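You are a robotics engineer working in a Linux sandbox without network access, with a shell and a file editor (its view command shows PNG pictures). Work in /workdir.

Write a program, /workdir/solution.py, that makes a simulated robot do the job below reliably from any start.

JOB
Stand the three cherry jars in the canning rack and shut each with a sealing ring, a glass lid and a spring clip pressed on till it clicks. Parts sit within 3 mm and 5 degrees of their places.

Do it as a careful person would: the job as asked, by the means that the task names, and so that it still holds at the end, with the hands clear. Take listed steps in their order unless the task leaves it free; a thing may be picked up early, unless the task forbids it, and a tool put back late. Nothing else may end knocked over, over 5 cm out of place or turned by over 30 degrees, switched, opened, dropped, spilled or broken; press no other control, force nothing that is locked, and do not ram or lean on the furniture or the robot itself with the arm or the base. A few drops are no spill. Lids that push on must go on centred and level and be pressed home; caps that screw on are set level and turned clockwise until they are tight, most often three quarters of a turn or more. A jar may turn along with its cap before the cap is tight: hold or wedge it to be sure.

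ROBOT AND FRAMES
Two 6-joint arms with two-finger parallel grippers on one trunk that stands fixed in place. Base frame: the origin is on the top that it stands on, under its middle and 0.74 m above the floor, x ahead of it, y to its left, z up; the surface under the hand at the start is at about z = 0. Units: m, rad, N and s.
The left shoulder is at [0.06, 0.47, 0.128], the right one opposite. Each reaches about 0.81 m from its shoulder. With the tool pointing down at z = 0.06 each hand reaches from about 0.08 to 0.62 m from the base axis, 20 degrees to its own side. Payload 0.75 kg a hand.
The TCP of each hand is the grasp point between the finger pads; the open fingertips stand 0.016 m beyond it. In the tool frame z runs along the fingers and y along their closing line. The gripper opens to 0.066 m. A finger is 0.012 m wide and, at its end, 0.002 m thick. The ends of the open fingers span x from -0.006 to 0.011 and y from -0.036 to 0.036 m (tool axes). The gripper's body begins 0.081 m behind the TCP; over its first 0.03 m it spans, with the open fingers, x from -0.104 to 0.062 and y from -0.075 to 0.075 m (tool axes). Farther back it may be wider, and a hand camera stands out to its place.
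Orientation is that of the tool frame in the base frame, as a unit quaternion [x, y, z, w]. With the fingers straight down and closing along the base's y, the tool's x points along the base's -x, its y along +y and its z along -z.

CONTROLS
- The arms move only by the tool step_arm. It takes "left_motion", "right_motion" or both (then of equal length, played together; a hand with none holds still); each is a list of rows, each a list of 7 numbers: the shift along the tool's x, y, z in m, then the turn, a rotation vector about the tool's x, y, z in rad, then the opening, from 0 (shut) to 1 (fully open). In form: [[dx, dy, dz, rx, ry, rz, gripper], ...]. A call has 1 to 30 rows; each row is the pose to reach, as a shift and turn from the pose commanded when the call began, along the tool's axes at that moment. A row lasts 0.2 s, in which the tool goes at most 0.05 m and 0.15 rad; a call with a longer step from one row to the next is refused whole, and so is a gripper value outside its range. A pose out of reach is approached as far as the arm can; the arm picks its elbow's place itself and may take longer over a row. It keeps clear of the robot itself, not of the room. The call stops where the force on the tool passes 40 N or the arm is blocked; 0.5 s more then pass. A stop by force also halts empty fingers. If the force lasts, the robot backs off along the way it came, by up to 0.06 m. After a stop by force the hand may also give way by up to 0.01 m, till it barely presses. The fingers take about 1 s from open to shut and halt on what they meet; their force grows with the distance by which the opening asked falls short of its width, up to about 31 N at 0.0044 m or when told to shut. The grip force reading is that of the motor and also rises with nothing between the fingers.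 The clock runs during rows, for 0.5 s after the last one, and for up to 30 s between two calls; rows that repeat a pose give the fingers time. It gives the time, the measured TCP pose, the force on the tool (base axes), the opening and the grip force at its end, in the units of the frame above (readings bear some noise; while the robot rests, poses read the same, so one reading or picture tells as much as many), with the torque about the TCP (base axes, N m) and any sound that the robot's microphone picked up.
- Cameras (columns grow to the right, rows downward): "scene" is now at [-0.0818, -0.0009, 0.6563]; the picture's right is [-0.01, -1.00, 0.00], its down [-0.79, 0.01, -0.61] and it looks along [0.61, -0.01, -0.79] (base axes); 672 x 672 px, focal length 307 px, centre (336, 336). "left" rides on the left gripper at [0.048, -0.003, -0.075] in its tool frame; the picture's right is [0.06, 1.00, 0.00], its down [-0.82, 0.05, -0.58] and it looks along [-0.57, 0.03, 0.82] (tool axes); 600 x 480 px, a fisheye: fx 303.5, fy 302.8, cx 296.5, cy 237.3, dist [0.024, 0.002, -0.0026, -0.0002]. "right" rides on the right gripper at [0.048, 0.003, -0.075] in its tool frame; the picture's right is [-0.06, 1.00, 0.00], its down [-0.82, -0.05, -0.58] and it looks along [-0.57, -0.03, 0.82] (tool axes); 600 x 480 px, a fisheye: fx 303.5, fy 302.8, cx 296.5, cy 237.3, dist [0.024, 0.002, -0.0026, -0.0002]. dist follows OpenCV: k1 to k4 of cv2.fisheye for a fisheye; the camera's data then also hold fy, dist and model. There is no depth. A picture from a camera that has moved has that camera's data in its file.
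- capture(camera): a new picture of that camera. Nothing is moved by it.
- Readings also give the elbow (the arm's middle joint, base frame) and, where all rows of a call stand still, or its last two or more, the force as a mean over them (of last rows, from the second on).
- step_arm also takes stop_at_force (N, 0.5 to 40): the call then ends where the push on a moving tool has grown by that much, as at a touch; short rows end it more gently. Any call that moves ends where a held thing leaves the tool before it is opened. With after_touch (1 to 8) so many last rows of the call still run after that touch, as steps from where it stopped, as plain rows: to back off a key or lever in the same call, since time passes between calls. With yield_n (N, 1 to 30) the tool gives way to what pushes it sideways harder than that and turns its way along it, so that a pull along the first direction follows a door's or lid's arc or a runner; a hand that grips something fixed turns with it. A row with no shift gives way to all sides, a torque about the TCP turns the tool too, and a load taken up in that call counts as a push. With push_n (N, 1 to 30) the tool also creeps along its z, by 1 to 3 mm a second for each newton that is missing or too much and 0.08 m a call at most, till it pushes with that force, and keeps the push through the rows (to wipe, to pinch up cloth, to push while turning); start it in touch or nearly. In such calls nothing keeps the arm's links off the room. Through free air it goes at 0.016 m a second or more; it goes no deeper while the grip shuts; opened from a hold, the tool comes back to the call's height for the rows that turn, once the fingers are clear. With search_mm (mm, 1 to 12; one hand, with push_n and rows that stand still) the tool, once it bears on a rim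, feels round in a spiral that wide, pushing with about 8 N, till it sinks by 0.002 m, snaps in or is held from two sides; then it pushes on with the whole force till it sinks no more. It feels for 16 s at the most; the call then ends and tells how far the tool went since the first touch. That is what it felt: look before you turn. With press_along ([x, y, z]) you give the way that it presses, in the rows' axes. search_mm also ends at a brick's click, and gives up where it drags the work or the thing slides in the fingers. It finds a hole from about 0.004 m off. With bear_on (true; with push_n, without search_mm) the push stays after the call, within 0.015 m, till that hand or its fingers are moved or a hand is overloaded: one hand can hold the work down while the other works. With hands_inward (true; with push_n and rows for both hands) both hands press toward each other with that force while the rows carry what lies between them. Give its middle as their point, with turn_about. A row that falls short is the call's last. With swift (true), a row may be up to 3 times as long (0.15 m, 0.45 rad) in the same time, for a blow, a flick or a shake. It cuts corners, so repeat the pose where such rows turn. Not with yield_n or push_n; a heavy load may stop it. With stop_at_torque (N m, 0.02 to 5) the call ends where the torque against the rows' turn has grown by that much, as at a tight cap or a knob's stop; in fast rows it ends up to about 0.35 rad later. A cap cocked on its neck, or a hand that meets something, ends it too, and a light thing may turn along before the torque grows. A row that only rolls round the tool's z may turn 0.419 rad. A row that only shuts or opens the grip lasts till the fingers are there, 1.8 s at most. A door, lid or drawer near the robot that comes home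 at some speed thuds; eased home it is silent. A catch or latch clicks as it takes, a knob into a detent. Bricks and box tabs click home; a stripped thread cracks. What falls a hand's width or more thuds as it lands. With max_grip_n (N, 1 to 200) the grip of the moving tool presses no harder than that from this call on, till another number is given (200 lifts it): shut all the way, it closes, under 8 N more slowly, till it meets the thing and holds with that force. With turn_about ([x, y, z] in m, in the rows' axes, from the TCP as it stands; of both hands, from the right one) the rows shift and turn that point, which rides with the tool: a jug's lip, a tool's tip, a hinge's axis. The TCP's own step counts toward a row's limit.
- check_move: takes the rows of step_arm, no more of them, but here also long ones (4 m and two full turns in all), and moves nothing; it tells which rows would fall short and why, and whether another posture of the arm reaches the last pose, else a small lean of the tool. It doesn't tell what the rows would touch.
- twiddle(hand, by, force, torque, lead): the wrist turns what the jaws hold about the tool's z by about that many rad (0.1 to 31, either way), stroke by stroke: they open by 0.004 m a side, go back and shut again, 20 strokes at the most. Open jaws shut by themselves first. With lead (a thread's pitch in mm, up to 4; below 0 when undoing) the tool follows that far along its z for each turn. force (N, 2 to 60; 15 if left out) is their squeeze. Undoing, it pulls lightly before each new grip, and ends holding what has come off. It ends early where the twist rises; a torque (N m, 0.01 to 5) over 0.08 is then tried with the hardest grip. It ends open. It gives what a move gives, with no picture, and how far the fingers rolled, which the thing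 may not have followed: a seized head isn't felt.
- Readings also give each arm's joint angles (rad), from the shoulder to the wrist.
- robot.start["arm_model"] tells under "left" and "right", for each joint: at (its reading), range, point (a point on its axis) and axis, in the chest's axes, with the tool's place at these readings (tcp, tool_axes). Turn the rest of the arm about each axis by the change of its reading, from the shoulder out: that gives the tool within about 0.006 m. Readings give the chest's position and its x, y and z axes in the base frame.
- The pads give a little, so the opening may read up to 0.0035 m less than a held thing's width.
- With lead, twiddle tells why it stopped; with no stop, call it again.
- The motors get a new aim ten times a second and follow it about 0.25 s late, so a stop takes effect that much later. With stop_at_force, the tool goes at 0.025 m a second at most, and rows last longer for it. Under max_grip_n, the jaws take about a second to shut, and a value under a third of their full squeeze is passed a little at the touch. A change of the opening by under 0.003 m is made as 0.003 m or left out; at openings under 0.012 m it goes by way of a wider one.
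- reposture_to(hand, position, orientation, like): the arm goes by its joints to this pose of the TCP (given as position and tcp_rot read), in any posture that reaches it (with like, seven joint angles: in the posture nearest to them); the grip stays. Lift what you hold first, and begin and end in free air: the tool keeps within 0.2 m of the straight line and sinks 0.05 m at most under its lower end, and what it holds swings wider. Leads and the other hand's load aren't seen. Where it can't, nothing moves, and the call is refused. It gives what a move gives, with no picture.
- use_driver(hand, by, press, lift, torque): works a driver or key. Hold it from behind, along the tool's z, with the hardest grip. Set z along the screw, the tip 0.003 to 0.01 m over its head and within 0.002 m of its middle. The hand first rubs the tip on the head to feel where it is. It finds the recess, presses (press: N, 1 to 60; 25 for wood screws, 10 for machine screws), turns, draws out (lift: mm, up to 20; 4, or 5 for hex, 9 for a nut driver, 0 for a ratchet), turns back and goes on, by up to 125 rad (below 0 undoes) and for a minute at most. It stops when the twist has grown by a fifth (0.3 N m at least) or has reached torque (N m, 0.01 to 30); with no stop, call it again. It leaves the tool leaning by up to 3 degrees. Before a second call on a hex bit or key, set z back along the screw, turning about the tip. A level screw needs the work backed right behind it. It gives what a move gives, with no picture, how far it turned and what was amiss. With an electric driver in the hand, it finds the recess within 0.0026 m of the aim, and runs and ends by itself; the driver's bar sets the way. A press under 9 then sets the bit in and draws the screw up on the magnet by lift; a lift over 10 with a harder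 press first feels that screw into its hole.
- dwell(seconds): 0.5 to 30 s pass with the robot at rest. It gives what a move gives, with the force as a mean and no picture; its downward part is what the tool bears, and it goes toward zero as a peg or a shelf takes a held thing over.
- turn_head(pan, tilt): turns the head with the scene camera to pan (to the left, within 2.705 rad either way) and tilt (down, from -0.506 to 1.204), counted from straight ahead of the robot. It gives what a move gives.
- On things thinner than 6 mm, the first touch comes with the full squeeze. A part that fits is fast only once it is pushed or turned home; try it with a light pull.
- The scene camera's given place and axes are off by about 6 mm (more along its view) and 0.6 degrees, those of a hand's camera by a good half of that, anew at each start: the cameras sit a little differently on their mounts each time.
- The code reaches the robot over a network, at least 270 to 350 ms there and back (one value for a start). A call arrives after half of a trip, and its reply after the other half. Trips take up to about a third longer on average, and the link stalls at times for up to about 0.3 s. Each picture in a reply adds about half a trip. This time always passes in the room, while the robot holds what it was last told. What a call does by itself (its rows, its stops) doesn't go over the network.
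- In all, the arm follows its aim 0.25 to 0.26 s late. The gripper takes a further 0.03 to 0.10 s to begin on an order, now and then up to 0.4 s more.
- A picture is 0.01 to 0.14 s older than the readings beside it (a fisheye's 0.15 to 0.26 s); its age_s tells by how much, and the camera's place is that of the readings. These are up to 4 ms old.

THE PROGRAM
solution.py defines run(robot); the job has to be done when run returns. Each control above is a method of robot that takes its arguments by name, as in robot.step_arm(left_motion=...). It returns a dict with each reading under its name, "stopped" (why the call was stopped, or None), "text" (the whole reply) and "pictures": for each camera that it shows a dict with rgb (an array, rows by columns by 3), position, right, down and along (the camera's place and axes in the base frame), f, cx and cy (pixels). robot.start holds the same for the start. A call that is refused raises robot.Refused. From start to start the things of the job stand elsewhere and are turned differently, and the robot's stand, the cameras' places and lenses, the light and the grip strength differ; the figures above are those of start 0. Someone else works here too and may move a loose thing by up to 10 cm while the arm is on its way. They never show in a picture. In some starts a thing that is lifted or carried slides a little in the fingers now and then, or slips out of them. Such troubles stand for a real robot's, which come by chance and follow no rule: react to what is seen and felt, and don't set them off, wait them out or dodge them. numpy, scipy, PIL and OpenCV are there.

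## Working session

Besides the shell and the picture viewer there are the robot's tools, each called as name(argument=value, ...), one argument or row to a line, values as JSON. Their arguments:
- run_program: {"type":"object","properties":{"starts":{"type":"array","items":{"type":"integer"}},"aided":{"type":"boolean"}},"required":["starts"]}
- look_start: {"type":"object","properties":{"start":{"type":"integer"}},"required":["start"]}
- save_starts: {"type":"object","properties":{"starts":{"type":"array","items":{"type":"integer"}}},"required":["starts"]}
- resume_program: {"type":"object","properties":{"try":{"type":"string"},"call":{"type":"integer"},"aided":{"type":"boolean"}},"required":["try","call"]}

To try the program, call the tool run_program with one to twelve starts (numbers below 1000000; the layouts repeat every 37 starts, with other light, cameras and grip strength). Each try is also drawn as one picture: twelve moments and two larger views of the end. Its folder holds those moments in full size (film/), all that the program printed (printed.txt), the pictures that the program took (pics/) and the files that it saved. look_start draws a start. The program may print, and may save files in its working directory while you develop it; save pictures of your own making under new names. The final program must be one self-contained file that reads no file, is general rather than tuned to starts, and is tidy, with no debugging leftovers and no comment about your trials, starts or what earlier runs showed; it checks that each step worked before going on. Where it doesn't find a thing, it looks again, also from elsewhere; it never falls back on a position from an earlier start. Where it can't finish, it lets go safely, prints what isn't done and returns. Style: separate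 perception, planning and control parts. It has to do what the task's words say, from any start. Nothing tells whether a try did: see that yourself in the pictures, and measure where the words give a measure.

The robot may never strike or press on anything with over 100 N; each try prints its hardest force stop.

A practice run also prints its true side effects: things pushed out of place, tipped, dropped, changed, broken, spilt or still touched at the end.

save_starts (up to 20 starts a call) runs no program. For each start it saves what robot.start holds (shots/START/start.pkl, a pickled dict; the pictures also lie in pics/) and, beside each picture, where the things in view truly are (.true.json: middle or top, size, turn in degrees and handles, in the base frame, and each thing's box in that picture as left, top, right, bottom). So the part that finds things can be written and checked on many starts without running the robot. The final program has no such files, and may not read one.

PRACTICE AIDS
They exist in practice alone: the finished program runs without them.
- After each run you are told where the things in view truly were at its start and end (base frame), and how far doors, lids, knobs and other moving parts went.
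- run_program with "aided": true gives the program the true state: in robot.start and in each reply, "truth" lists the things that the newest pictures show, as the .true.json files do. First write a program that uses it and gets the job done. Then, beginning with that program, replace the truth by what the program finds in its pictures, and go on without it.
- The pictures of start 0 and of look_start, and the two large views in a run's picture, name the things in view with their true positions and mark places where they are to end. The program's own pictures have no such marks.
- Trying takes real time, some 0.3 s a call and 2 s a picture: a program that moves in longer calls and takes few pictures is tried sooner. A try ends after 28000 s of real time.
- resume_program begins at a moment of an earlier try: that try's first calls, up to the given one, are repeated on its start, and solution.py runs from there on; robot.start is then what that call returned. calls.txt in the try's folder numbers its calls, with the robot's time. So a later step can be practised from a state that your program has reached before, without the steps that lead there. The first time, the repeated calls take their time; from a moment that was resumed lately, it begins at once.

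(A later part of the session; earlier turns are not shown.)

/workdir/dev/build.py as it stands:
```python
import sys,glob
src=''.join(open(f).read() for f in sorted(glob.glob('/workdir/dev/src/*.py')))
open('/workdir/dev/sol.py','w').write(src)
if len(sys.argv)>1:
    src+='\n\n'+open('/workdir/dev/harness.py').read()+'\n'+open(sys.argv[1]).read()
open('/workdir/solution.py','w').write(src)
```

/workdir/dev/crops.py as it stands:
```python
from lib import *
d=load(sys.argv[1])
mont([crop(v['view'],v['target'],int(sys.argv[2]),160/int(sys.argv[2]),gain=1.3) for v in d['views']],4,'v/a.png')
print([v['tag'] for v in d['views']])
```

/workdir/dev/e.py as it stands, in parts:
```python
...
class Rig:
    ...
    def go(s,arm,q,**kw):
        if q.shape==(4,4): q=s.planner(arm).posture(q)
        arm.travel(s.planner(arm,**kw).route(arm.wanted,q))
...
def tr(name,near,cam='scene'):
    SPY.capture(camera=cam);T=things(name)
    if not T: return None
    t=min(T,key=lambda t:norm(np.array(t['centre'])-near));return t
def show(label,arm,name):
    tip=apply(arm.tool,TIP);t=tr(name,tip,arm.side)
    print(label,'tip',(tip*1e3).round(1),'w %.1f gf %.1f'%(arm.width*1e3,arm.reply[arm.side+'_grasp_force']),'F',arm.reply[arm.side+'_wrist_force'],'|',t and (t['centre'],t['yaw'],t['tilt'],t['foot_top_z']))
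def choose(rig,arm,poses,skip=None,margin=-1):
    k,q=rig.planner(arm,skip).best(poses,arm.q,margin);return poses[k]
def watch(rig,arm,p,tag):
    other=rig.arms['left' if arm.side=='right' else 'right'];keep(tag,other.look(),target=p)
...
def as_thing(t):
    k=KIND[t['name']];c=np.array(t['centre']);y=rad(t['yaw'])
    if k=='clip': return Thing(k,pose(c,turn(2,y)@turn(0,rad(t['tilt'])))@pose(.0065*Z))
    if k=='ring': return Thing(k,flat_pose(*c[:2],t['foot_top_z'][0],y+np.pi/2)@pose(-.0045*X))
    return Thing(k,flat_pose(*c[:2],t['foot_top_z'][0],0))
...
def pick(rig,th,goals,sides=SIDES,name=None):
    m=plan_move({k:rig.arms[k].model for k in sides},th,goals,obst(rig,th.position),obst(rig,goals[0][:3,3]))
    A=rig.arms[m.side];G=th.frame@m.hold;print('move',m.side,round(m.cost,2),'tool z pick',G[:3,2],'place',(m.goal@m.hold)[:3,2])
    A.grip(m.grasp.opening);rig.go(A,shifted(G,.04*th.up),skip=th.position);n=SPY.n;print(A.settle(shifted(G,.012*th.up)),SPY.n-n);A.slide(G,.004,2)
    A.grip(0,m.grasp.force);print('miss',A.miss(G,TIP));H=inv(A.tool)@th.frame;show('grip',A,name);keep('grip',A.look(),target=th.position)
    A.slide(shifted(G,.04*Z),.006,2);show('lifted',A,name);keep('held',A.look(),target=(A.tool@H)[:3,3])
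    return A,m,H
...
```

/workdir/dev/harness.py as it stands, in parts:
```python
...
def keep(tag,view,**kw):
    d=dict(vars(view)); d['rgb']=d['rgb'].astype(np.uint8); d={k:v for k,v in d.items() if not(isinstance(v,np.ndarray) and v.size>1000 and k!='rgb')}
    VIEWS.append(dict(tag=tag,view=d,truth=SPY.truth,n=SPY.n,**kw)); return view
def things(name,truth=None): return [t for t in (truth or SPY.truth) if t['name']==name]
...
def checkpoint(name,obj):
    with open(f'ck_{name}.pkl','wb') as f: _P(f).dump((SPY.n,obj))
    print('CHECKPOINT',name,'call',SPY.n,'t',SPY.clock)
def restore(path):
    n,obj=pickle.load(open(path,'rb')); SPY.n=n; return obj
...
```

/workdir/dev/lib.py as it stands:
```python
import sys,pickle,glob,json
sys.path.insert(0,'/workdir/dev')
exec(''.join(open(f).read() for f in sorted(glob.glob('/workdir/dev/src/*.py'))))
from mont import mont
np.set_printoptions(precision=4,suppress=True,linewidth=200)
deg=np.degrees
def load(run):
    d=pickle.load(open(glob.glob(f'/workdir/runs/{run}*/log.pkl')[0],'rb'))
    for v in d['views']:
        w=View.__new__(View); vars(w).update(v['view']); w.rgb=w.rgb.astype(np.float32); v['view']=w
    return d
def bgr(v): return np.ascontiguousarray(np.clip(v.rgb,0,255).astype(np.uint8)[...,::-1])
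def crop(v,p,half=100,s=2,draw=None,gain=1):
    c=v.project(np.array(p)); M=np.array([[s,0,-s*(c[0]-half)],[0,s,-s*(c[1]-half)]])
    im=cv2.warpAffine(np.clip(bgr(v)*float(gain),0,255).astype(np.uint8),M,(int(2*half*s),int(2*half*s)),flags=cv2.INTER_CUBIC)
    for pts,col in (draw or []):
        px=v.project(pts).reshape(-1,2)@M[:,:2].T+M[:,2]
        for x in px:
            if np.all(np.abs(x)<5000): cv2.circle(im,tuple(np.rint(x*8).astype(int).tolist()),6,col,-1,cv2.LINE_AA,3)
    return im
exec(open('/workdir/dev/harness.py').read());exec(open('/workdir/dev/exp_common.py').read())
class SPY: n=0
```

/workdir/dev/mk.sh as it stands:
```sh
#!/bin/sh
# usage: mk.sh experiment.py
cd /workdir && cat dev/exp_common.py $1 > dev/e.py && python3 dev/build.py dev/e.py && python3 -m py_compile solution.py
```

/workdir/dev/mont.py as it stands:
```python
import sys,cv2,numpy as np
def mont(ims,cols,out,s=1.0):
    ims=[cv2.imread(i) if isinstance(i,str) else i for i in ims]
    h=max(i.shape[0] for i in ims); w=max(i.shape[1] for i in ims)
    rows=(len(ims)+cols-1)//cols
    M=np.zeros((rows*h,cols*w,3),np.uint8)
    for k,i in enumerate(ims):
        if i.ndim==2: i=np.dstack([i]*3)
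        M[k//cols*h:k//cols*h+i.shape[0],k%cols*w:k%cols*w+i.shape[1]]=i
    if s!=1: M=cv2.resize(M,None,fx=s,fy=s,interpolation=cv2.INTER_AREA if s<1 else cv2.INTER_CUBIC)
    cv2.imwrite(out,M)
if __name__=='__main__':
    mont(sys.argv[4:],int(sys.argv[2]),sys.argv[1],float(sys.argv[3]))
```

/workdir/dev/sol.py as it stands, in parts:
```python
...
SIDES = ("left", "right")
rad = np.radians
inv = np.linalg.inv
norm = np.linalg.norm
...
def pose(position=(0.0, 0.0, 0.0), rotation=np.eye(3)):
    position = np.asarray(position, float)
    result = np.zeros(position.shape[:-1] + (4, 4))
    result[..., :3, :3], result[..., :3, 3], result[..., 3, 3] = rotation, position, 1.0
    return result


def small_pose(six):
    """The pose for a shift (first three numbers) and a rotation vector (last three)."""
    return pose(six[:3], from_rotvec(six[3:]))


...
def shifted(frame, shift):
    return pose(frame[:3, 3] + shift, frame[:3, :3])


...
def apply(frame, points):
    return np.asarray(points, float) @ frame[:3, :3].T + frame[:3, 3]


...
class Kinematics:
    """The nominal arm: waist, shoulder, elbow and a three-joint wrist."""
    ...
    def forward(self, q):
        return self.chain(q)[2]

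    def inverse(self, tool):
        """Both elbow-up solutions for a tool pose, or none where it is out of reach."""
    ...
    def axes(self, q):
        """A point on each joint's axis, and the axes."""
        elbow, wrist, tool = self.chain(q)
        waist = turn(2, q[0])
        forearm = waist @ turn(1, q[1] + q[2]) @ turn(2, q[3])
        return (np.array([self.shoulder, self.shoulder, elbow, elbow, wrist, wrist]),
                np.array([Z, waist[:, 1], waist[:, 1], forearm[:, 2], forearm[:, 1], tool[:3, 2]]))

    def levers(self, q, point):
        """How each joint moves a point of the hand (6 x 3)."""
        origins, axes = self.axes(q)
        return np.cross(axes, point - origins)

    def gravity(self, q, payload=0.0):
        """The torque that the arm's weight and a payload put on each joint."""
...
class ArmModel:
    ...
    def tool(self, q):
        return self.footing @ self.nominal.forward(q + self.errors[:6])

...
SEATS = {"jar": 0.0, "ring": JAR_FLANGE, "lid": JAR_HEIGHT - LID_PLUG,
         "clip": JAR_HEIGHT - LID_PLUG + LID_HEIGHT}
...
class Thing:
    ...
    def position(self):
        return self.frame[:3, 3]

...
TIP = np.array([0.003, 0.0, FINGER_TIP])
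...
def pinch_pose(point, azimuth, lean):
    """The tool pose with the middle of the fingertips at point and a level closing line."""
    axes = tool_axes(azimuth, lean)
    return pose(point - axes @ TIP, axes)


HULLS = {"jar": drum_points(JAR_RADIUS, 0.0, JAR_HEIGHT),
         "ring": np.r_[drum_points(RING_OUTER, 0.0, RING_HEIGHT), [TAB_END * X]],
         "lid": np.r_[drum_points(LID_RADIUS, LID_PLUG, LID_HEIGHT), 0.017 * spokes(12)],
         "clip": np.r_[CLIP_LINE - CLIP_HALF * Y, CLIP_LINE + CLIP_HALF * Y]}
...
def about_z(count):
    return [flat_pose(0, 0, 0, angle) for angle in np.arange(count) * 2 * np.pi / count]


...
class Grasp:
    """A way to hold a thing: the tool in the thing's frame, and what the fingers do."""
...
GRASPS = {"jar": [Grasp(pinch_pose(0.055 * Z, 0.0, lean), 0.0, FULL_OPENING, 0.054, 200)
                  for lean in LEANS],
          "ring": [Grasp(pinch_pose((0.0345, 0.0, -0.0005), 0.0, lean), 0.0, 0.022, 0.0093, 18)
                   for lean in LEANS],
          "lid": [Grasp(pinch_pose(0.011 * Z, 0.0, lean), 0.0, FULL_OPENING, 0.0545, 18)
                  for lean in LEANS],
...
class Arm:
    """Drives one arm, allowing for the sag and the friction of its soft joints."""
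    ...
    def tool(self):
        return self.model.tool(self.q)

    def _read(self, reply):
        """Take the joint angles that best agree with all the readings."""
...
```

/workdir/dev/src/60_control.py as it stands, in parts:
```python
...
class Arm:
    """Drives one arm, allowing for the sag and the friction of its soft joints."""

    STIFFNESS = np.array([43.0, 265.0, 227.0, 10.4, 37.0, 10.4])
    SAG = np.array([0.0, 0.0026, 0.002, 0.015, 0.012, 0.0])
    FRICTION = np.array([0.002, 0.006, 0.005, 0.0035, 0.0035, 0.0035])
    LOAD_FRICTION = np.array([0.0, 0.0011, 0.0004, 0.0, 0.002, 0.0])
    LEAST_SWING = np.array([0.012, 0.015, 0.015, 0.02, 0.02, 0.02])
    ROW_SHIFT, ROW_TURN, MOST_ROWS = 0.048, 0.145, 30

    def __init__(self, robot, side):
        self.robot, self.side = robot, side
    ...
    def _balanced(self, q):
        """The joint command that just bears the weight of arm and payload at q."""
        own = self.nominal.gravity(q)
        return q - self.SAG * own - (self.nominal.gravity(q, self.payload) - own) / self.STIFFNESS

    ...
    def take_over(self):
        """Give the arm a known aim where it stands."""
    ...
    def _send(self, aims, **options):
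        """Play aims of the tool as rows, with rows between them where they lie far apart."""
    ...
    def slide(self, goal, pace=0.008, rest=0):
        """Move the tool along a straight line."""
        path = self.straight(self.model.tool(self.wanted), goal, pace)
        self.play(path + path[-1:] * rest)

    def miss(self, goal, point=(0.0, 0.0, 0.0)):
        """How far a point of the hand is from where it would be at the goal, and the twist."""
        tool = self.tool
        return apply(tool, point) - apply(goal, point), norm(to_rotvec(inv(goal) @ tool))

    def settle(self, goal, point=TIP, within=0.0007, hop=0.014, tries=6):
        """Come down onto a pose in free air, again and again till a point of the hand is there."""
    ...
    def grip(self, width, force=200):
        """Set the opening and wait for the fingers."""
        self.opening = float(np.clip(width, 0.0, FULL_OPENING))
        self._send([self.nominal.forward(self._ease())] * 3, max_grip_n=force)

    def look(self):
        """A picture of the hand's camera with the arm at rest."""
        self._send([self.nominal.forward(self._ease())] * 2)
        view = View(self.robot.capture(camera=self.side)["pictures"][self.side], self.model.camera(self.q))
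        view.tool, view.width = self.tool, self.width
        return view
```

```bash
cd /workdir && cat dev/a.py && cd dev && python3 a.py; cat ../runs/021_start0/printed.txt | head -30; python3 - <<'E'
import pickle
d=pickle.load(open('/workdir/runs/020_start0/log.pkl','rb'))
print(d['log'][-3][3]['text'])
E
```

```text
from lib import *
rig,P,H=restore('/workdir/runs/020_start0/ck_over.pkl');L=rig.arms['left'];K=L.nominal
rows=[]
for run in ('020','021'):
    aim=L.aim.copy();near=L.q
    for n,k,kw,r in load(run)['log']:
        if n<=208 or k!='step_arm' or 'left_motion' not in kw: continue
        if r['stopped']: break
        aim=aim@small_pose(np.array(kw['left_motion'][-1][:6]))
        qc=min(K.inverse(aim),key=lambda q:np.abs(q-near).sum());q=np.array(r['left_joint angles'])[K.JOINTS]*K.sign
        o,a=K.axes(q);tau=K.levers(q,K.forward(q)[:3,3])@r['left_wrist_force']+a@r['left_torque']
        rows.append((q-qc,tau));print(run,n,((q-qc)*1e3).round(),tau.round(2))
e,t=np.array(rows).transpose(1,2,0)
for j in range(6): print(j,np.polyfit(e[j],t[j],1).round(2),np.corrcoef(e[j],t[j])[0,1].round(3))
020 209 [ 1.  8. -0.  0.  3.  5.] [-0.57 -0.75 -0.67  0.3   0.08  0.02]
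020 211 [ 1.  4. -4. -5.  6. 13.] [ 0.12 -1.79 -1.4   0.81  0.04  0.06]
020 215 [-2.  8. -2. -5.  5.  7.] [ 0.39 -0.91  0.14  0.22  0.69  0.01]
020 217 [-2.  6. -7. -5.  9.  1.] [-0.24 -2.67 -1.51  0.71  0.43 -0.  ]
020 221 [ -3.   1. -11.  -0.  17.   7.] [-1.02 -4.32 -2.69  1.17  0.49  0.03]
020 223 [-6. -5. -6. 11. 15. 13.] [-1.02 -5.65 -2.6   1.32  1.32  0.11]
020 225 [ -5. -10.  -8.  11.  25.  18.] [-1.35 -7.17 -3.01  1.59  2.14  0.16]
020 227 [ -7. -14.  -8.  16.  29.  25.] [-1.3  -8.86 -4.04  2.34  2.26  0.22]
020 231 [ 2. 22.  9. -4. -4.  7.] [-0.24  1.48  0.34 -0.32 -0.82  0.  ]
020 232 [-3. 37.  7. -2.  1.  1.] [-0.28  2.45  0.76 -0.59 -1.02 -0.07]
020 234 [ 1. 18.  6. -4. -2.  0.] [-0.33  0.24 -0.36 -0.14 -0.65  0.06]
021 209 [-1.  6. -2. -2.  3.  6.] [-0.18 -1.45 -1.16  0.65  0.03 -0.01]
021 211 [ 2. -5.  0. 29.  9.  0.] [ 0.15 -5.66 -2.92  2.    1.08 -0.04]
021 213 [ 14. -30. -16.  67.  21.   1.] [  1.85 -13.18  -6.02   4.34   2.57  -0.08]
0 [143.04  -0.2 ] 0.892
1 [252.12  -4.28] 0.96
2 [222.39  -1.14] 0.845
3 [58.45  0.59] 0.908
4 [103.8   -0.41] 0.921
5 [10.1  -0.04] 0.89
   tip [343.3  93.6 114.3] w 0.0 gf 24.0 F [1.0, -2.6, 3.6] | ([0.323, 0.215, 0.012], 167.0, 91, [-0.001, 0.024])
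8 [-9.7 -1.8 -2.6] 0.067 []
   tip [334.3  92.4 109.5] w 0.0 gf 23.6 F [0.9, -1.3, 13.2] | ([0.323, 0.215, 0.012], 167.0, 91, [-0.001, 0.024])
14 [-20.3  -3.9  -2.4] 0.177 []
   tip [324.2  90.8 109.4] w 0.0 gf 24.2 F [2.7, 3.5, 29.6] | ([0.323, 0.215, 0.012], 167.0, 91, [-0.001, 0.024])
the left arm was stopped: stopped in row 4 (left hand): the force on the tool passed its limit at 45 N (the readings are from after the stop); the commanded pose is now the measured one
released tip [343.7  94.2 142.3] w 34.0 gf 0.0 F [-2.1, 8.7, -1.2] | ([0.323, 0.215, 0.012], 167.0, 91, [-0.001, 0.024])
[('open cherry jar', [0.341, 0.092, 0.052], 0, [0.01, 0.095]), ('glass lid', [0.34, 0.092, 0.097], 3, [0.086, 0.108]), ('sealing ring', [0.336, 0.088, 0.095], 3, [0.091, 0.099])]
calls 224 real 29 cpu 1
clock: 443.4
left_position: [0.3339, 0.0865, 0.1468]
left_tcp_rot: [0.831, 0.367, 0.383, -0.167]
left_wrist_force: [0.8, -1.5, -5.9]
left_mean force: [0.65, -1.21, -4.97]
left_torque: [-0.21, -0.15, -0.18]
left_gripper_width: 0.0341
left_grasp_force: 0.0
left_joint angles: [1.239, 0.649, 0.0, 1.101, -0.759, 1.812, -1.096]
left_elbow: [0.135, 0.2539, 0.331]
right_position: [0.3519, -0.0785, 0.184]
right_tcp_rot: [-0.055, 0.812, 0.581, 0.008]
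right_wrist_force: [0.3, 0.7, -0.6]
right_mean force: [0.91, 0.27, -0.44]
right_torque: [0.03, -0.04, 0.05]
right_gripper_width: 0.0656
right_grasp_force: 0.1
right_joint angles: [0.592, 0.182, 0.0, 1.967, 1.56, 0.949, -0.564]
right_elbow: [0.153, -0.4071, 0.412]
left joints allow a turn about the tool's z of: [1.92, -4.014]
chest position: [0.0, -0.0002, 0.1281]
chest axes: [[1.0, 0.0, 0.0], [0.0, 1.0, 0.0], [0.0, 0.0, 1.0]]
head pan, tilt: [-0.012, 0.915]
```

```bash
cd /workdir/dev && cat > a.py <<'E'
from lib import *
st=pickle.load(open('/workdir/shots/0/start.pkl','rb'))
K={s:Kinematics(st,s) for s in SIDES}
rows={s:[] for s in SIDES}
def scan(run,aim):
    for n,k,kw,r in load(run)['log']:
        if k=='reposture_to': aim[kw['hand']]=pose(kw['position'],Rotation.from_quat(kw['orientation']).as_matrix());continue
        if k!='step_arm': continue
        for s in SIDES:
            if s+'_motion' not in kw or aim.get(s) is None: continue
            if r['stopped']: aim[s]=None;continue
            aim[s]=aim[s]@small_pose(np.array(kw[s+'_motion'][-1][:6]))
            a=Arm.__new__(Arm);a.nominal=K[s];a.side=s;a.sounds='';a._read(r);q=a.q
            qc=min(K[s].inverse(aim[s]),key=lambda x:np.abs(x-q).sum())
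            o,ax=K[s].axes(q);F=r.get(s+'_mean force',r[s+'_wrist_force']);tau=K[s].levers(q,K[s].forward(q)[:3,3])@r[s+'_wrist_force']+ax@r[s+'_torque']
            rows[s].append((q-qc,tau,K[s].gravity(q),K[s].gravity(q,1)-K[s].gravity(q)))
scan('009',{})
for run,ck in(('010','009_start0/ck_cal'),('016','010_start0/ck_jar'),('020','016_start0/ck_lid')):
    rig=restore(f'/workdir/runs/{ck}.pkl');scan(run,{s:a.aim.copy() for s,a in rig.arms.items()})
for s in SIDES:
    e,t,g,gp=np.array(rows[s]).transpose(1,2,0)
    for j in range(6):
        A=np.c_[e[j],g[j],gp[j],np.ones(e.shape[1])];x=np.linalg.lstsq(A,t[j],rcond=None)[0]
        print(s,j,len(A),x.round(2),'res',(A@x-t[j]).std().round(3),'std',t[j].std().round(3))
E
python3 a.py
```

```text
left 0 88 [38.21  0.    0.   -0.08] res 0.543 std 0.554
left 1 88 [115.46  -0.25   0.18  -0.81] res 1.338 std 1.748
left 2 88 [189.65   0.34  -0.44  -1.04] res 0.869 std 1.824
left 3 88 [39.5  -0.1  -0.33  0.02] res 0.368 std 0.443
left 4 88 [16.35 -0.1  -0.34  0.11] res 0.983 std 1.007
left 5 88 [ 3.87  0.   -0.   -0.  ] res 0.045 std 0.051
right 0 99 [32.61  0.    0.   -0.06] res 0.508 std 0.526
right 1 99 [102.24   0.03  -0.33  -0.2 ] res 1.256 std 1.547
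right 2 99 [220.3    0.24  -0.34  -0.8 ] res 1.164 std 1.989
right 3 99 [-7.78  0.    0.01 -0.02] res 0.199 std 0.202
right 4 99 [1.49 0.02 0.06 0.21] res 1.105 std 1.106
right 5 99 [1.83 0.   0.   0.01] res 0.048 std 0.049
```

```bash
cd /workdir && sed -i 's/STIFFNESS = np.array(\[43.0, 265.0, 227.0, 10.4, 37.0, 10.4\])/STIFFNESS = np.array([140.0, 270.0, 240.0, 56.0, 108.0, 10.4])/' dev/src/60_control.py && cat > dev/x8.py <<'E'
@dev_run
def run(robot):
    rig,th,goals=restore('/workdir/runs/020_start0/ck_staged.pkl');rig.robot=robot
    for a in rig.arms.values(): a.robot=robot
    L,R=rig.arms['left'],rig.arms['right'];name='spring clip';cup=np.array([.3425,.0925,0.01])
    known=set(L.reply)
    L.take_over()
    t=tr(name,th.position);print(t['centre'],t['yaw'],t['tilt'],t['foot_top_z'])
    th=as_thing(t);th.frame=th.frame@pose(-.0005*Z)
    if th.position[2]>.009 or norm(th.position[:2]-(.2,.14))>.02: print('clip elsewhere');return
    GRASPS['clip']=[Grasp(pinch_pose((0,-.0015,-.011),rad(90),rad(l)),0,.066,.06,200) for l in(-40,-45,-50)]
    A,m,H=pick(rig,th,goals,['left'],name);P=m.goal@inv(H)
    rig.go(L,shifted(P,.06*Z),load=apply(H,HULLS['clip']));n=SPY.n;print(L.settle(shifted(P,.03*Z),H[:3,3]),SPY.n-n);show('over',L,name);keep('on',L.look(),target=cup+.1*Z);watch(rig,L,cup+.1*Z,'w1')
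    for h in (.008,.002):
        L.slide(shifted(P,h*Z),.003,2);print(h,(L.miss(P,H[:3,3])[0]*1e3).round(1));show('  ',L,name)
    L.grip(.066);L.slide(shifted(P,.04*Z),.006,2);show('released',L,name);keep('rel',L.look(),target=cup+.1*Z)
    L.grip(0,10)
    top=cup+(SEATS['clip']+.016)*Z
    G=choose(rig,L,[pinch_pose(top,a,0) for a in np.arange(12)*np.pi/6])
    rig.go(L,shifted(G,.03*Z));print(L.settle(shifted(G,.008*Z)));L.slide(shifted(G,-.002*Z),.003,2);show('touch',L,name)
    checkpoint('touch',(rig,G))
    for f in (6,12,16,20,24,28,32,36):
        try:
            tip=apply(L.nominal.forward(L.q),TIP)
            L._send([L.nominal.forward(L._balanced(L.q)+L.nominal.levers(L.q,tip)@(-f*Z)/L.STIFFNESS)]*4)
        except Trouble as e: print(e);break
        print(f,[l for l in L.reply['text'].splitlines() if l.split(':')[0] not in known and 'allow' not in l],set(L.reply)-known);show('  ',L,name)
    L.take_over();L.slide(shifted(G,.04*Z),.006,2);show('released',L,name);keep('rel',L.look(),target=cup+.1*Z);watch(rig,L,cup+.1*Z,'w3')
    print([(t['name'],t['centre'],t['tilt'],t['foot_top_z']) for t in SPY.truth if norm(np.array(t['centre'][:2])-cup[:2])<.02])
E
dev/mk.sh dev/x8.py; tail -3 runs/020_start0/calls.txt
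```

```text
235 445.5 s capture
236 446.9 s step_arm
237 447.3 s capture
```

resume_program(
  try="020_start0",
  call=185,
  aided=true,
)

```text
start 0: the program ran to its end; ended at 464 s after 62 calls; force stops 1, the hardest at 40 N; side effects: none; picture: runs/022_start0/film.png
truly, at the start (base frame, m): canning rack middle [0.379, 0.043, 0.023], turned -82.0 degrees; open cherry jar middle [0.161, 0.165, 0.042], turned 170.0 degrees; sealing ring middle [0.348, -0.159, 0.022], turned -89.0 degrees; glass lid middle [0.198, -0.282, 0.01], turned 170.0 degrees; open cherry jar middle [0.147, 0.328, 0.042], turned 149.0 degrees; sealing ring middle [0.35, -0.249, 0.022], turned -89.0 degrees; glass lid middle [0.216, -0.439, 0.01], turned -70.0 degrees; open cherry jar middle [0.295, 0.379, 0.042], turned -119.0 degrees; sealing ring middle [0.352, -0.339, 0.022], turned -89.0 degrees; glass lid middle [0.561, -0.272, 0.01], turned -164.0 degrees; spring clip middle [0.401, 0.525, 0.007], turned 107.0 degrees; spring clip middle [0.323, 0.215, 0.012], turned 167.0 degrees; spring clip middle [0.318, 0.49, 0.011], turned -45.0 degrees; ring board middle [0.395, -0.247, 0.011], turned -89.0 degrees; clip board middle [0.388, 0.345, 0.019], turned -90.0 degrees; leaflet middle [0.652, 0.021, 0.133], turned -94.0 degrees
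truly, at the end (base frame, m): canning rack middle [0.379, 0.043, 0.023], turned -82.0 degrees; open cherry jar middle [0.342, 0.093, 0.052], turned -171.0 degrees; sealing ring middle [0.348, -0.159, 0.022], turned -89.0 degrees; glass lid middle [0.342, 0.093, 0.096], turned -95.0 degrees; open cherry jar middle [0.147, 0.328, 0.042], turned 149.0 degrees; sealing ring middle [0.339, 0.088, 0.094], turned 147.0 degrees; glass lid middle [0.216, -0.439, 0.01], turned -70.0 degrees; open cherry jar middle [0.295, 0.379, 0.042], turned -119.0 degrees; sealing ring middle [0.352, -0.339, 0.022], turned -89.0 degrees; glass lid middle [0.561, -0.272, 0.01], turned -164.0 degrees; spring clip middle [0.342, 0.093, 0.099], turned 136.0 degrees; spring clip middle [0.323, 0.215, 0.012], turned 167.0 degrees; spring clip middle [0.318, 0.49, 0.011], turned -45.0 degrees; ring board middle [0.395, -0.247, 0.011], turned -89.0 degrees; clip board middle [0.388, 0.345, 0.019], turned -90.0 degrees; leaflet middle [0.652, 0.021, 0.133], turned -94.0 degrees
 0.0 F [0.6, -1.7, -6.0] | ([0.342, 0.093, 0.1], 136.0, 0, [0.08, 0.121])
[-0.0004 -0.0001 -0.0002]
touch tip [342.4  91.8 120.2] w 0.0 gf 24.4 F [2.5, -3.2, 8.5] | ([0.342, 0.092, 0.1], 136.0, 0, [0.079, 0.12])
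CHECKPOINT touch call 224 t 438.2
6 ['left_mean force: [-1.95, 2.75, 4.15]', 'right_mean force: [-0.33, -0.27, 0.58]'] {'right_mean force', 'left_mean force'}
   tip [342.5  91.7 120.2] w 0.0 gf 24.4 F [-2.4, 2.6, 3.5] | ([0.342, 0.092, 0.1], 136.0, 0, [0.079, 0.12])
12 ['left_mean force: [-1.52, 1.69, 8.98]', 'right_mean force: [-0.53, -0.07, 0.27]'] {'right_mean force', 'left_mean force'}
   tip [342.5  91.8 120.1] w 0.0 gf 24.0 F [-1.0, 2.5, 10.1] | ([0.342, 0.092, 0.1], 136.0, 0, [0.079, 0.12])
16 ['left_mean force: [1.93, -3.08, 16.47]', 'right_mean force: [-0.5, -0.38, 0.24]'] {'right_mean force', 'left_mean force'}
   tip [342.4  91.9 120. ] w 0.0 gf 23.9 F [1.5, -3.4, 16.4] | ([0.342, 0.092, 0.1], 136.0, 0, [0.079, 0.12])
20 ['left_mean force: [4.79, -5.87, 21.37]', 'right_mean force: [-0.41, -0.31, 0.16]'] {'right_mean force', 'left_mean force'}
   tip [342.3  92.1 119.9] w 0.0 gf 24.1 F [4.6, -6.3, 22.4] | ([0.342, 0.092, 0.1], 136.0, 0, [0.079, 0.12])
24 ['left_mean force: [4.87, -6.33, 24.81]', 'right_mean force: [-0.59, -0.13, 0.23]', 'heard: snap'] {'heard', 'right_mean force', 'left_mean force'}
   tip [342.   92.2 118.8] w 0.0 gf 24.4 F [4.2, -7.4, 25.0] | ([0.342, 0.092, 0.099], 136.0, 0, [0.078, 0.119])
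28 ['left_mean force: [6.44, -8.95, 30.7]', 'right_mean force: [-0.55, -0.31, 0.27]'] {'right_mean force', 'left_mean force'}
   tip [342.1  92.2 118.6] w 0.0 gf 23.6 F [7.0, -8.9, 31.1] | ([0.342, 0.092, 0.099], 136.0, 0, [0.078, 0.119])
32 ['left_mean force: [7.16, -9.09, 36.04]', 'right_mean force: [-0.08, -0.07, 0.15]'] {'right_mean force', 'left_mean force'}
   tip [342.2  92.3 118.7] w 0.0 gf 24.2 F [6.7, -9.7, 36.8] | ([0.342, 0.093, 0.099], 136.0, 0, [0.078, 0.119])
the left arm was stopped: stopped in row 3 (left hand): the force on the tool passed its limit at 40 N (the readings are from after the stop); the commanded pose is now the measured one
released tip [341.5  91.8 163.1] w 0.0 gf 0.1 F [-0.8, 1.2, -4.5] | ([0.342, 0.093, 0.099], 136.0, 0, [0.078, 0.119])
[('open cherry jar', [0.342, 0.093, 0.052], 0, [0.01, 0.095]), ('glass lid', [0.342, 0.093, 0.096], 0, [0.086, 0.105]), ('sealing ring', [0.339, 0.088, 0.094], 0, [0.092, 0.095]), ('spring clip', [0.342, 0.093, 0.099], 0, [0.078, 0.119])]
calls 247 real 119 cpu 2
```

```bash
cd /workdir && head -16 runs/022_start0/printed.txt; cd dev && python3 crops.py 022 110; python3 - <<'E'
import pickle
d=pickle.load(open('/workdir/runs/022_start0/log.pkl','rb'))
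print([(n,r['heard']) for n,k,kw,r in d['log'] if 'heard' in r])
E
```

```text
[0.204, 0.143, 0.007] -64.0 90 [0.0, 0.014]
move left 0.53 tool z pick [ 0.5777  0.2818 -0.766 ] place [ 0.5321  0.551  -0.6428]
[-0.0001  0.0001  0.0004] 1
miss (array([ 0.0001, -0.0005,  0.0004]), np.float64(0.003910812644603445))
grip tip [208.6 144.7   5.9] w 64.3 gf 30.6 F [-0.4, -0.9, -0.7] | ([0.206, 0.144, 0.007], -63.0, 90, [0.0, 0.014])
lifted tip [208.1 145.5  45. ] w 64.3 gf 30.9 F [0.2, 0.4, -6.0] | ([0.206, 0.144, 0.046], -63.0, 90, [0.039, 0.053])
[-0.0004 -0.0001  0.0004] 2
over tip [342.6  93.6 124.5] w 64.3 gf 30.6 F [-1.2, -1.5, 3.7] | ([0.342, 0.093, 0.128], 136.0, 1, [0.107, 0.15])
0.008 [-0.4  0.3 12.5]
   tip [342.6  94.  106.6] w 64.3 gf 30.8 F [-0.4, -1.5, 8.1] | ([0.342, 0.094, 0.11], 136.0, 1, [0.089, 0.131])
0.002 [-0.3 -1.1  3.6]
   tip [342.7  92.7  97.8] w 64.3 gf 31.4 F [0.1, -2.4, 3.2] | ([0.342, 0.093, 0.101], 136.0, 1, [0.079, 0.122])
released tip [343.3  93.3 132.9] w 66.0 gf 0.0 F [0.6, -1.7, -6.0] | ([0.342, 0.093, 0.1], 136.0, 0, [0.08, 0.121])
[-0.0004 -0.0001 -0.0002]
touch tip [342.4  91.8 120.2] w 0.0 gf 24.4 F [2.5, -3.2, 8.5] | ([0.342, 0.092, 0.1], 136.0, 0, [0.079, 0.12])
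CHECKPOINT touch call 224 t 438.2
['grip', 'held', 'on', 'w1', 'rel', 'rel', 'w3']
[(233, 'snap')]
```

View /workdir/dev/v/a.png

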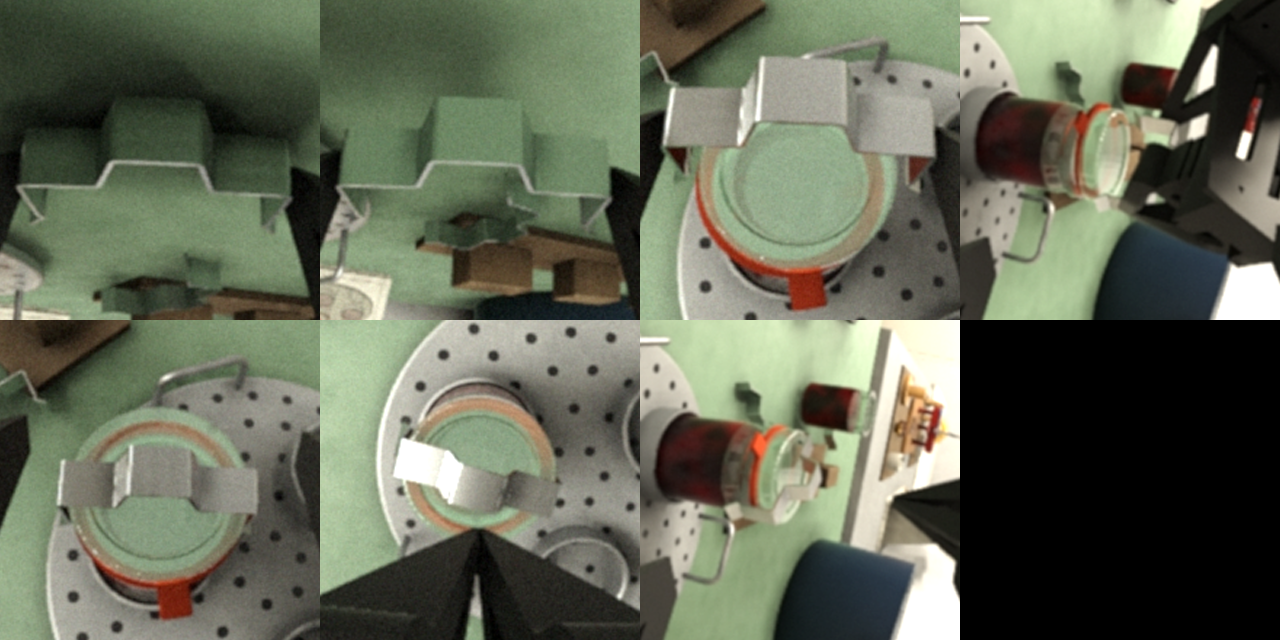

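```bash
cd /workdir && cat > dev/x9.py <<'E'
@dev_run
def run(robot):
    rig,th,goals=restore('/workdir/runs/020_start0/ck_staged.pkl');rig.robot=robot
    for a in rig.arms.values(): a.robot=robot
    L,R=rig.arms['left'],rig.arms['right'];name='spring clip'
    L.take_over()
    t=tr(name,th.position)
    first=True
    for lean,y,h,force in [(-45,-1,7,10),(-45,-1,9,10),(-45,-1,11,10),(-45,-1,13,10),(-45,-1,5,10),(-45,-1,7,200),(-45,-1,9,200),(-45,-1,11,200),(-45,-1,13,200),(-45,2,9,18),(-45,-1,9,18),(-45,-1,9,6)]:
        th=as_thing(t);th.frame=th.frame@pose(-.0005*Z)
        if th.position[2]>.009 or norm(th.position[:2]-(.2,.14))>.05: print('clip elsewhere',t);return
        Gs=[th.frame@s@pinch_pose((0,y*1e-3,h*1e-3),rad(90),rad(lean)) for s in about_z(2)];G=min(Gs,key=lambda g:g[2,2])
        L.grip(.036)
        if first: rig.go(L,shifted(G,.04*Z),skip=th.position);first=False
        L.settle(shifted(G,.015*Z));L.slide(G,.004,2);t0=tr(name,th.position,'left');e=(inv(th.frame)@L.tool@np.r_[TIP,1])[:3]*1e3
        L.grip(0,force);w0=L.width;H=inv(L.tool)@th.frame
        L.slide(shifted(G,.03*Z),.006,2);w1=L.width;robot.dwell(seconds=5);keep('held',L.look(),target=(L.tool@H)[:3,3]);t1=min(things(name),key=lambda t:norm(np.array(t['centre'])-th.position))
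        print(lean,y,h,force,'tip in clip',e.round(1),'pushed',((np.array(t0['centre'])-t['centre'])*1e3).round(),'w %.1f %.1f %.1f'%(w0*1e3,w1*1e3,L.width*1e3),'gf',L.reply['left_grasp_force'],'held',((np.array(t1['centre'])-t['centre'])*1e3).round(),t1['yaw']-t['yaw'],t1['tilt'],t1['foot_top_z'])
        L.slide(shifted(G,.0005*Z),.005,2);L.grip(.036);L.slide(shifted(G,.03*Z));t=tr(name,th.position,'left')
E
dev/mk.sh dev/x9.py
```

```text
(no output)
```

resume_program(
  try="020_start0",
  call=185,
  aided=true,
)

```text
start 0: the program ran to its end; ended at 581 s after 109 calls; force stops 0; side effects: none; picture: runs/023_start0/film.png
truly, at the start (base frame, m): canning rack middle [0.379, 0.043, 0.023], turned -82.0 degrees; open cherry jar middle [0.161, 0.165, 0.042], turned 170.0 degrees; sealing ring middle [0.348, -0.159, 0.022], turned -89.0 degrees; glass lid middle [0.198, -0.282, 0.01], turned 170.0 degrees; open cherry jar middle [0.147, 0.328, 0.042], turned 149.0 degrees; sealing ring middle [0.35, -0.249, 0.022], turned -89.0 degrees; glass lid middle [0.216, -0.439, 0.01], turned -70.0 degrees; open cherry jar middle [0.295, 0.379, 0.042], turned -119.0 degrees; sealing ring middle [0.352, -0.339, 0.022], turned -89.0 degrees; glass lid middle [0.561, -0.272, 0.01], turned -164.0 degrees; spring clip middle [0.401, 0.525, 0.007], turned 107.0 degrees; spring clip middle [0.323, 0.215, 0.012], turned 167.0 degrees; spring clip middle [0.318, 0.49, 0.011], turned -45.0 degrees; ring board middle [0.395, -0.247, 0.011], turned -89.0 degrees; clip board middle [0.388, 0.345, 0.019], turned -90.0 degrees; leaflet middle [0.652, 0.021, 0.133], turned -94.0 degrees
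truly, at the end (base frame, m): canning rack middle [0.379, 0.043, 0.023], turned -82.0 degrees; open cherry jar middle [0.342, 0.092, 0.052], turned -171.0 degrees; sealing ring middle [0.348, -0.159, 0.022], turned -89.0 degrees; glass lid middle [0.343, 0.092, 0.097], turned -95.0 degrees; open cherry jar middle [0.147, 0.328, 0.042], turned 149.0 degrees; sealing ring middle [0.338, 0.089, 0.095], turned 147.0 degrees; glass lid middle [0.216, -0.439, 0.01], turned -70.0 degrees; open cherry jar middle [0.295, 0.379, 0.042], turned -119.0 degrees; sealing ring middle [0.352, -0.339, 0.022], turned -89.0 degrees; spring clip middle [0.227, 0.147, 0.007], turned -84.0 degrees; spring clip middle [0.323, 0.215, 0.012], turned 167.0 degrees; spring clip middle [0.318, 0.49, 0.011], turned -45.0 degrees; ring board middle [0.395, -0.247, 0.011], turned -89.0 degrees; clip board middle [0.388, 0.345, 0.019], turned -90.0 degrees; leaflet middle [0.652, 0.021, 0.133], turned -94.0 degrees
-45 -1 7 10 tip in clip [ 0.3 -0.8  7. ] pushed [1. 0. 0.] w 23.0 22.3 22.3 gf 8.9 held [ 0.  0. 30.] 0.0 90 [0.03, 0.044]
-45 -1 9 10 tip in clip [ 0.4 -1.3  9. ] pushed [0. 0. 0.] w 22.2 21.6 21.6 gf 9.2 held [ 0.  0. 31.] -1.0 90 [0.031, 0.045]
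-45 -1 11 10 tip in clip [ 1.  -0.9 11.5] pushed [0. 0. 0.] w 21.4 20.4 20.4 gf 8.5 held [-1.  2. 31.] 0.0 90 [0.031, 0.046]
-45 -1 13 10 tip in clip [-0.6 -0.8 13.5] pushed [0. 0. 0.] w 19.6 19.1 19.1 gf 8.7 held [-1.  3. 31.] -1.0 90 [0.031, 0.045]
-45 -1 5 10 tip in clip [0.9 2.5 7.5] pushed [0. 0. 0.] w 21.4 0.0 0.0 gf 24.0 held [18.  0.  0.] -26.0 90 [0.0, 0.014]
-45 -1 7 200 tip in clip [-0.3 -1.   7.3] pushed [1. 0. 0.] w 21.6 21.6 21.6 gf 30.5 held [ 1.  1. 31.] 0.0 90 [0.031, 0.045]
-45 -1 9 200 tip in clip [ 0.9 -0.7  9.4] pushed [0. 0. 0.] w 20.6 20.6 20.6 gf 31.0 held [-1.  1. 30.] 0.0 90 [0.03, 0.044]
Traceback (most recent call last):
  File "solution.py", line 1026, in run
    try: fn(SPY)
         ~~^^^^^
  File "solution.py", line 1133, in run
    L.slide(shifted(G,.03*Z),.006,2);w1=L.width;robot.dwell(seconds=5);keep('held',L.look(),target=(L.tool@H)[:3,3]);t1=min(things(name),key=lambda t:norm(np.array(t['centre'])-th.position))
    ~~~~~~~^^^^^^^^^^^^^^^^^^^^^^^^^
  File "solution.py", line 955, in slide
    self.play(path + path[-1:] * rest)
    ~~~~~~~~~^^^^^^^^^^^^^^^^^^^^^^^^^
  File "solution.py", line 923, in play
    self._send(self.nominal.forward(commands))
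    ~~~~~~~~~~^^^^^^^^^^^^^^^^^^^^^^^^^^^^^^^^
  File "solution.py", line 915, in _send
    raise Trouble(f"the {self.side} arm was stopped: {reply['stopped']}")
<run_path>.Trouble: the left arm was stopped: stopped in row 7 (left hand): the held thing left the tool; the commanded pose is now the measured one
calls 294 real 184 cpu 2
```

```bash
cd /workdir && cat runs/023_start0/printed.txt; cd dev; python3 crops.py 023 110
```

```text
-45 -1 7 10 tip in clip [ 0.3 -0.8  7. ] pushed [1. 0. 0.] w 23.0 22.3 22.3 gf 8.9 held [ 0.  0. 30.] 0.0 90 [0.03, 0.044]
-45 -1 9 10 tip in clip [ 0.4 -1.3  9. ] pushed [0. 0. 0.] w 22.2 21.6 21.6 gf 9.2 held [ 0.  0. 31.] -1.0 90 [0.031, 0.045]
-45 -1 11 10 tip in clip [ 1.  -0.9 11.5] pushed [0. 0. 0.] w 21.4 20.4 20.4 gf 8.5 held [-1.  2. 31.] 0.0 90 [0.031, 0.046]
-45 -1 13 10 tip in clip [-0.6 -0.8 13.5] pushed [0. 0. 0.] w 19.6 19.1 19.1 gf 8.7 held [-1.  3. 31.] -1.0 90 [0.031, 0.045]
-45 -1 5 10 tip in clip [0.9 2.5 7.5] pushed [0. 0. 0.] w 21.4 0.0 0.0 gf 24.0 held [18.  0.  0.] -26.0 90 [0.0, 0.014]
-45 -1 7 200 tip in clip [-0.3 -1.   7.3] pushed [1. 0. 0.] w 21.6 21.6 21.6 gf 30.5 held [ 1.  1. 31.] 0.0 90 [0.031, 0.045]
-45 -1 9 200 tip in clip [ 0.9 -0.7  9.4] pushed [0. 0. 0.] w 20.6 20.6 20.6 gf 31.0 held [-1.  1. 30.] 0.0 90 [0.03, 0.044]
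Traceback (most recent call last):
  File "solution.py", line 1026, in run
    try: fn(SPY)
         ~~^^^^^
  File "solution.py", line 1133, in run
    L.slide(shifted(G,.03*Z),.006,2);w1=L.width;robot.dwell(seconds=5);keep('held',L.look(),target=(L.tool@H)[:3,3]);t1=min(things(name),key=lambda t:norm(np.array(t['centre'])-th.position))
    ~~~~~~~^^^^^^^^^^^^^^^^^^^^^^^^^
  File "solution.py", line 955, in slide
    self.play(path + path[-1:] * rest)
    ~~~~~~~~~^^^^^^^^^^^^^^^^^^^^^^^^^
  File "solution.py", line 923, in play
    self._send(self.nominal.forward(commands))
    ~~~~~~~~~~^^^^^^^^^^^^^^^^^^^^^^^^^^^^^^^^
  File "solution.py", line 915, in _send
    raise Trouble(f"the {self.side} arm was stopped: {reply['stopped']}")
<run_path>.Trouble: the left arm was stopped: stopped in row 7 (left hand): the held thing left the tool; the commanded pose is now the measured one
calls 294 real 184 cpu 2
['held', 'held', 'held', 'held', 'held', 'held', 'held']
```

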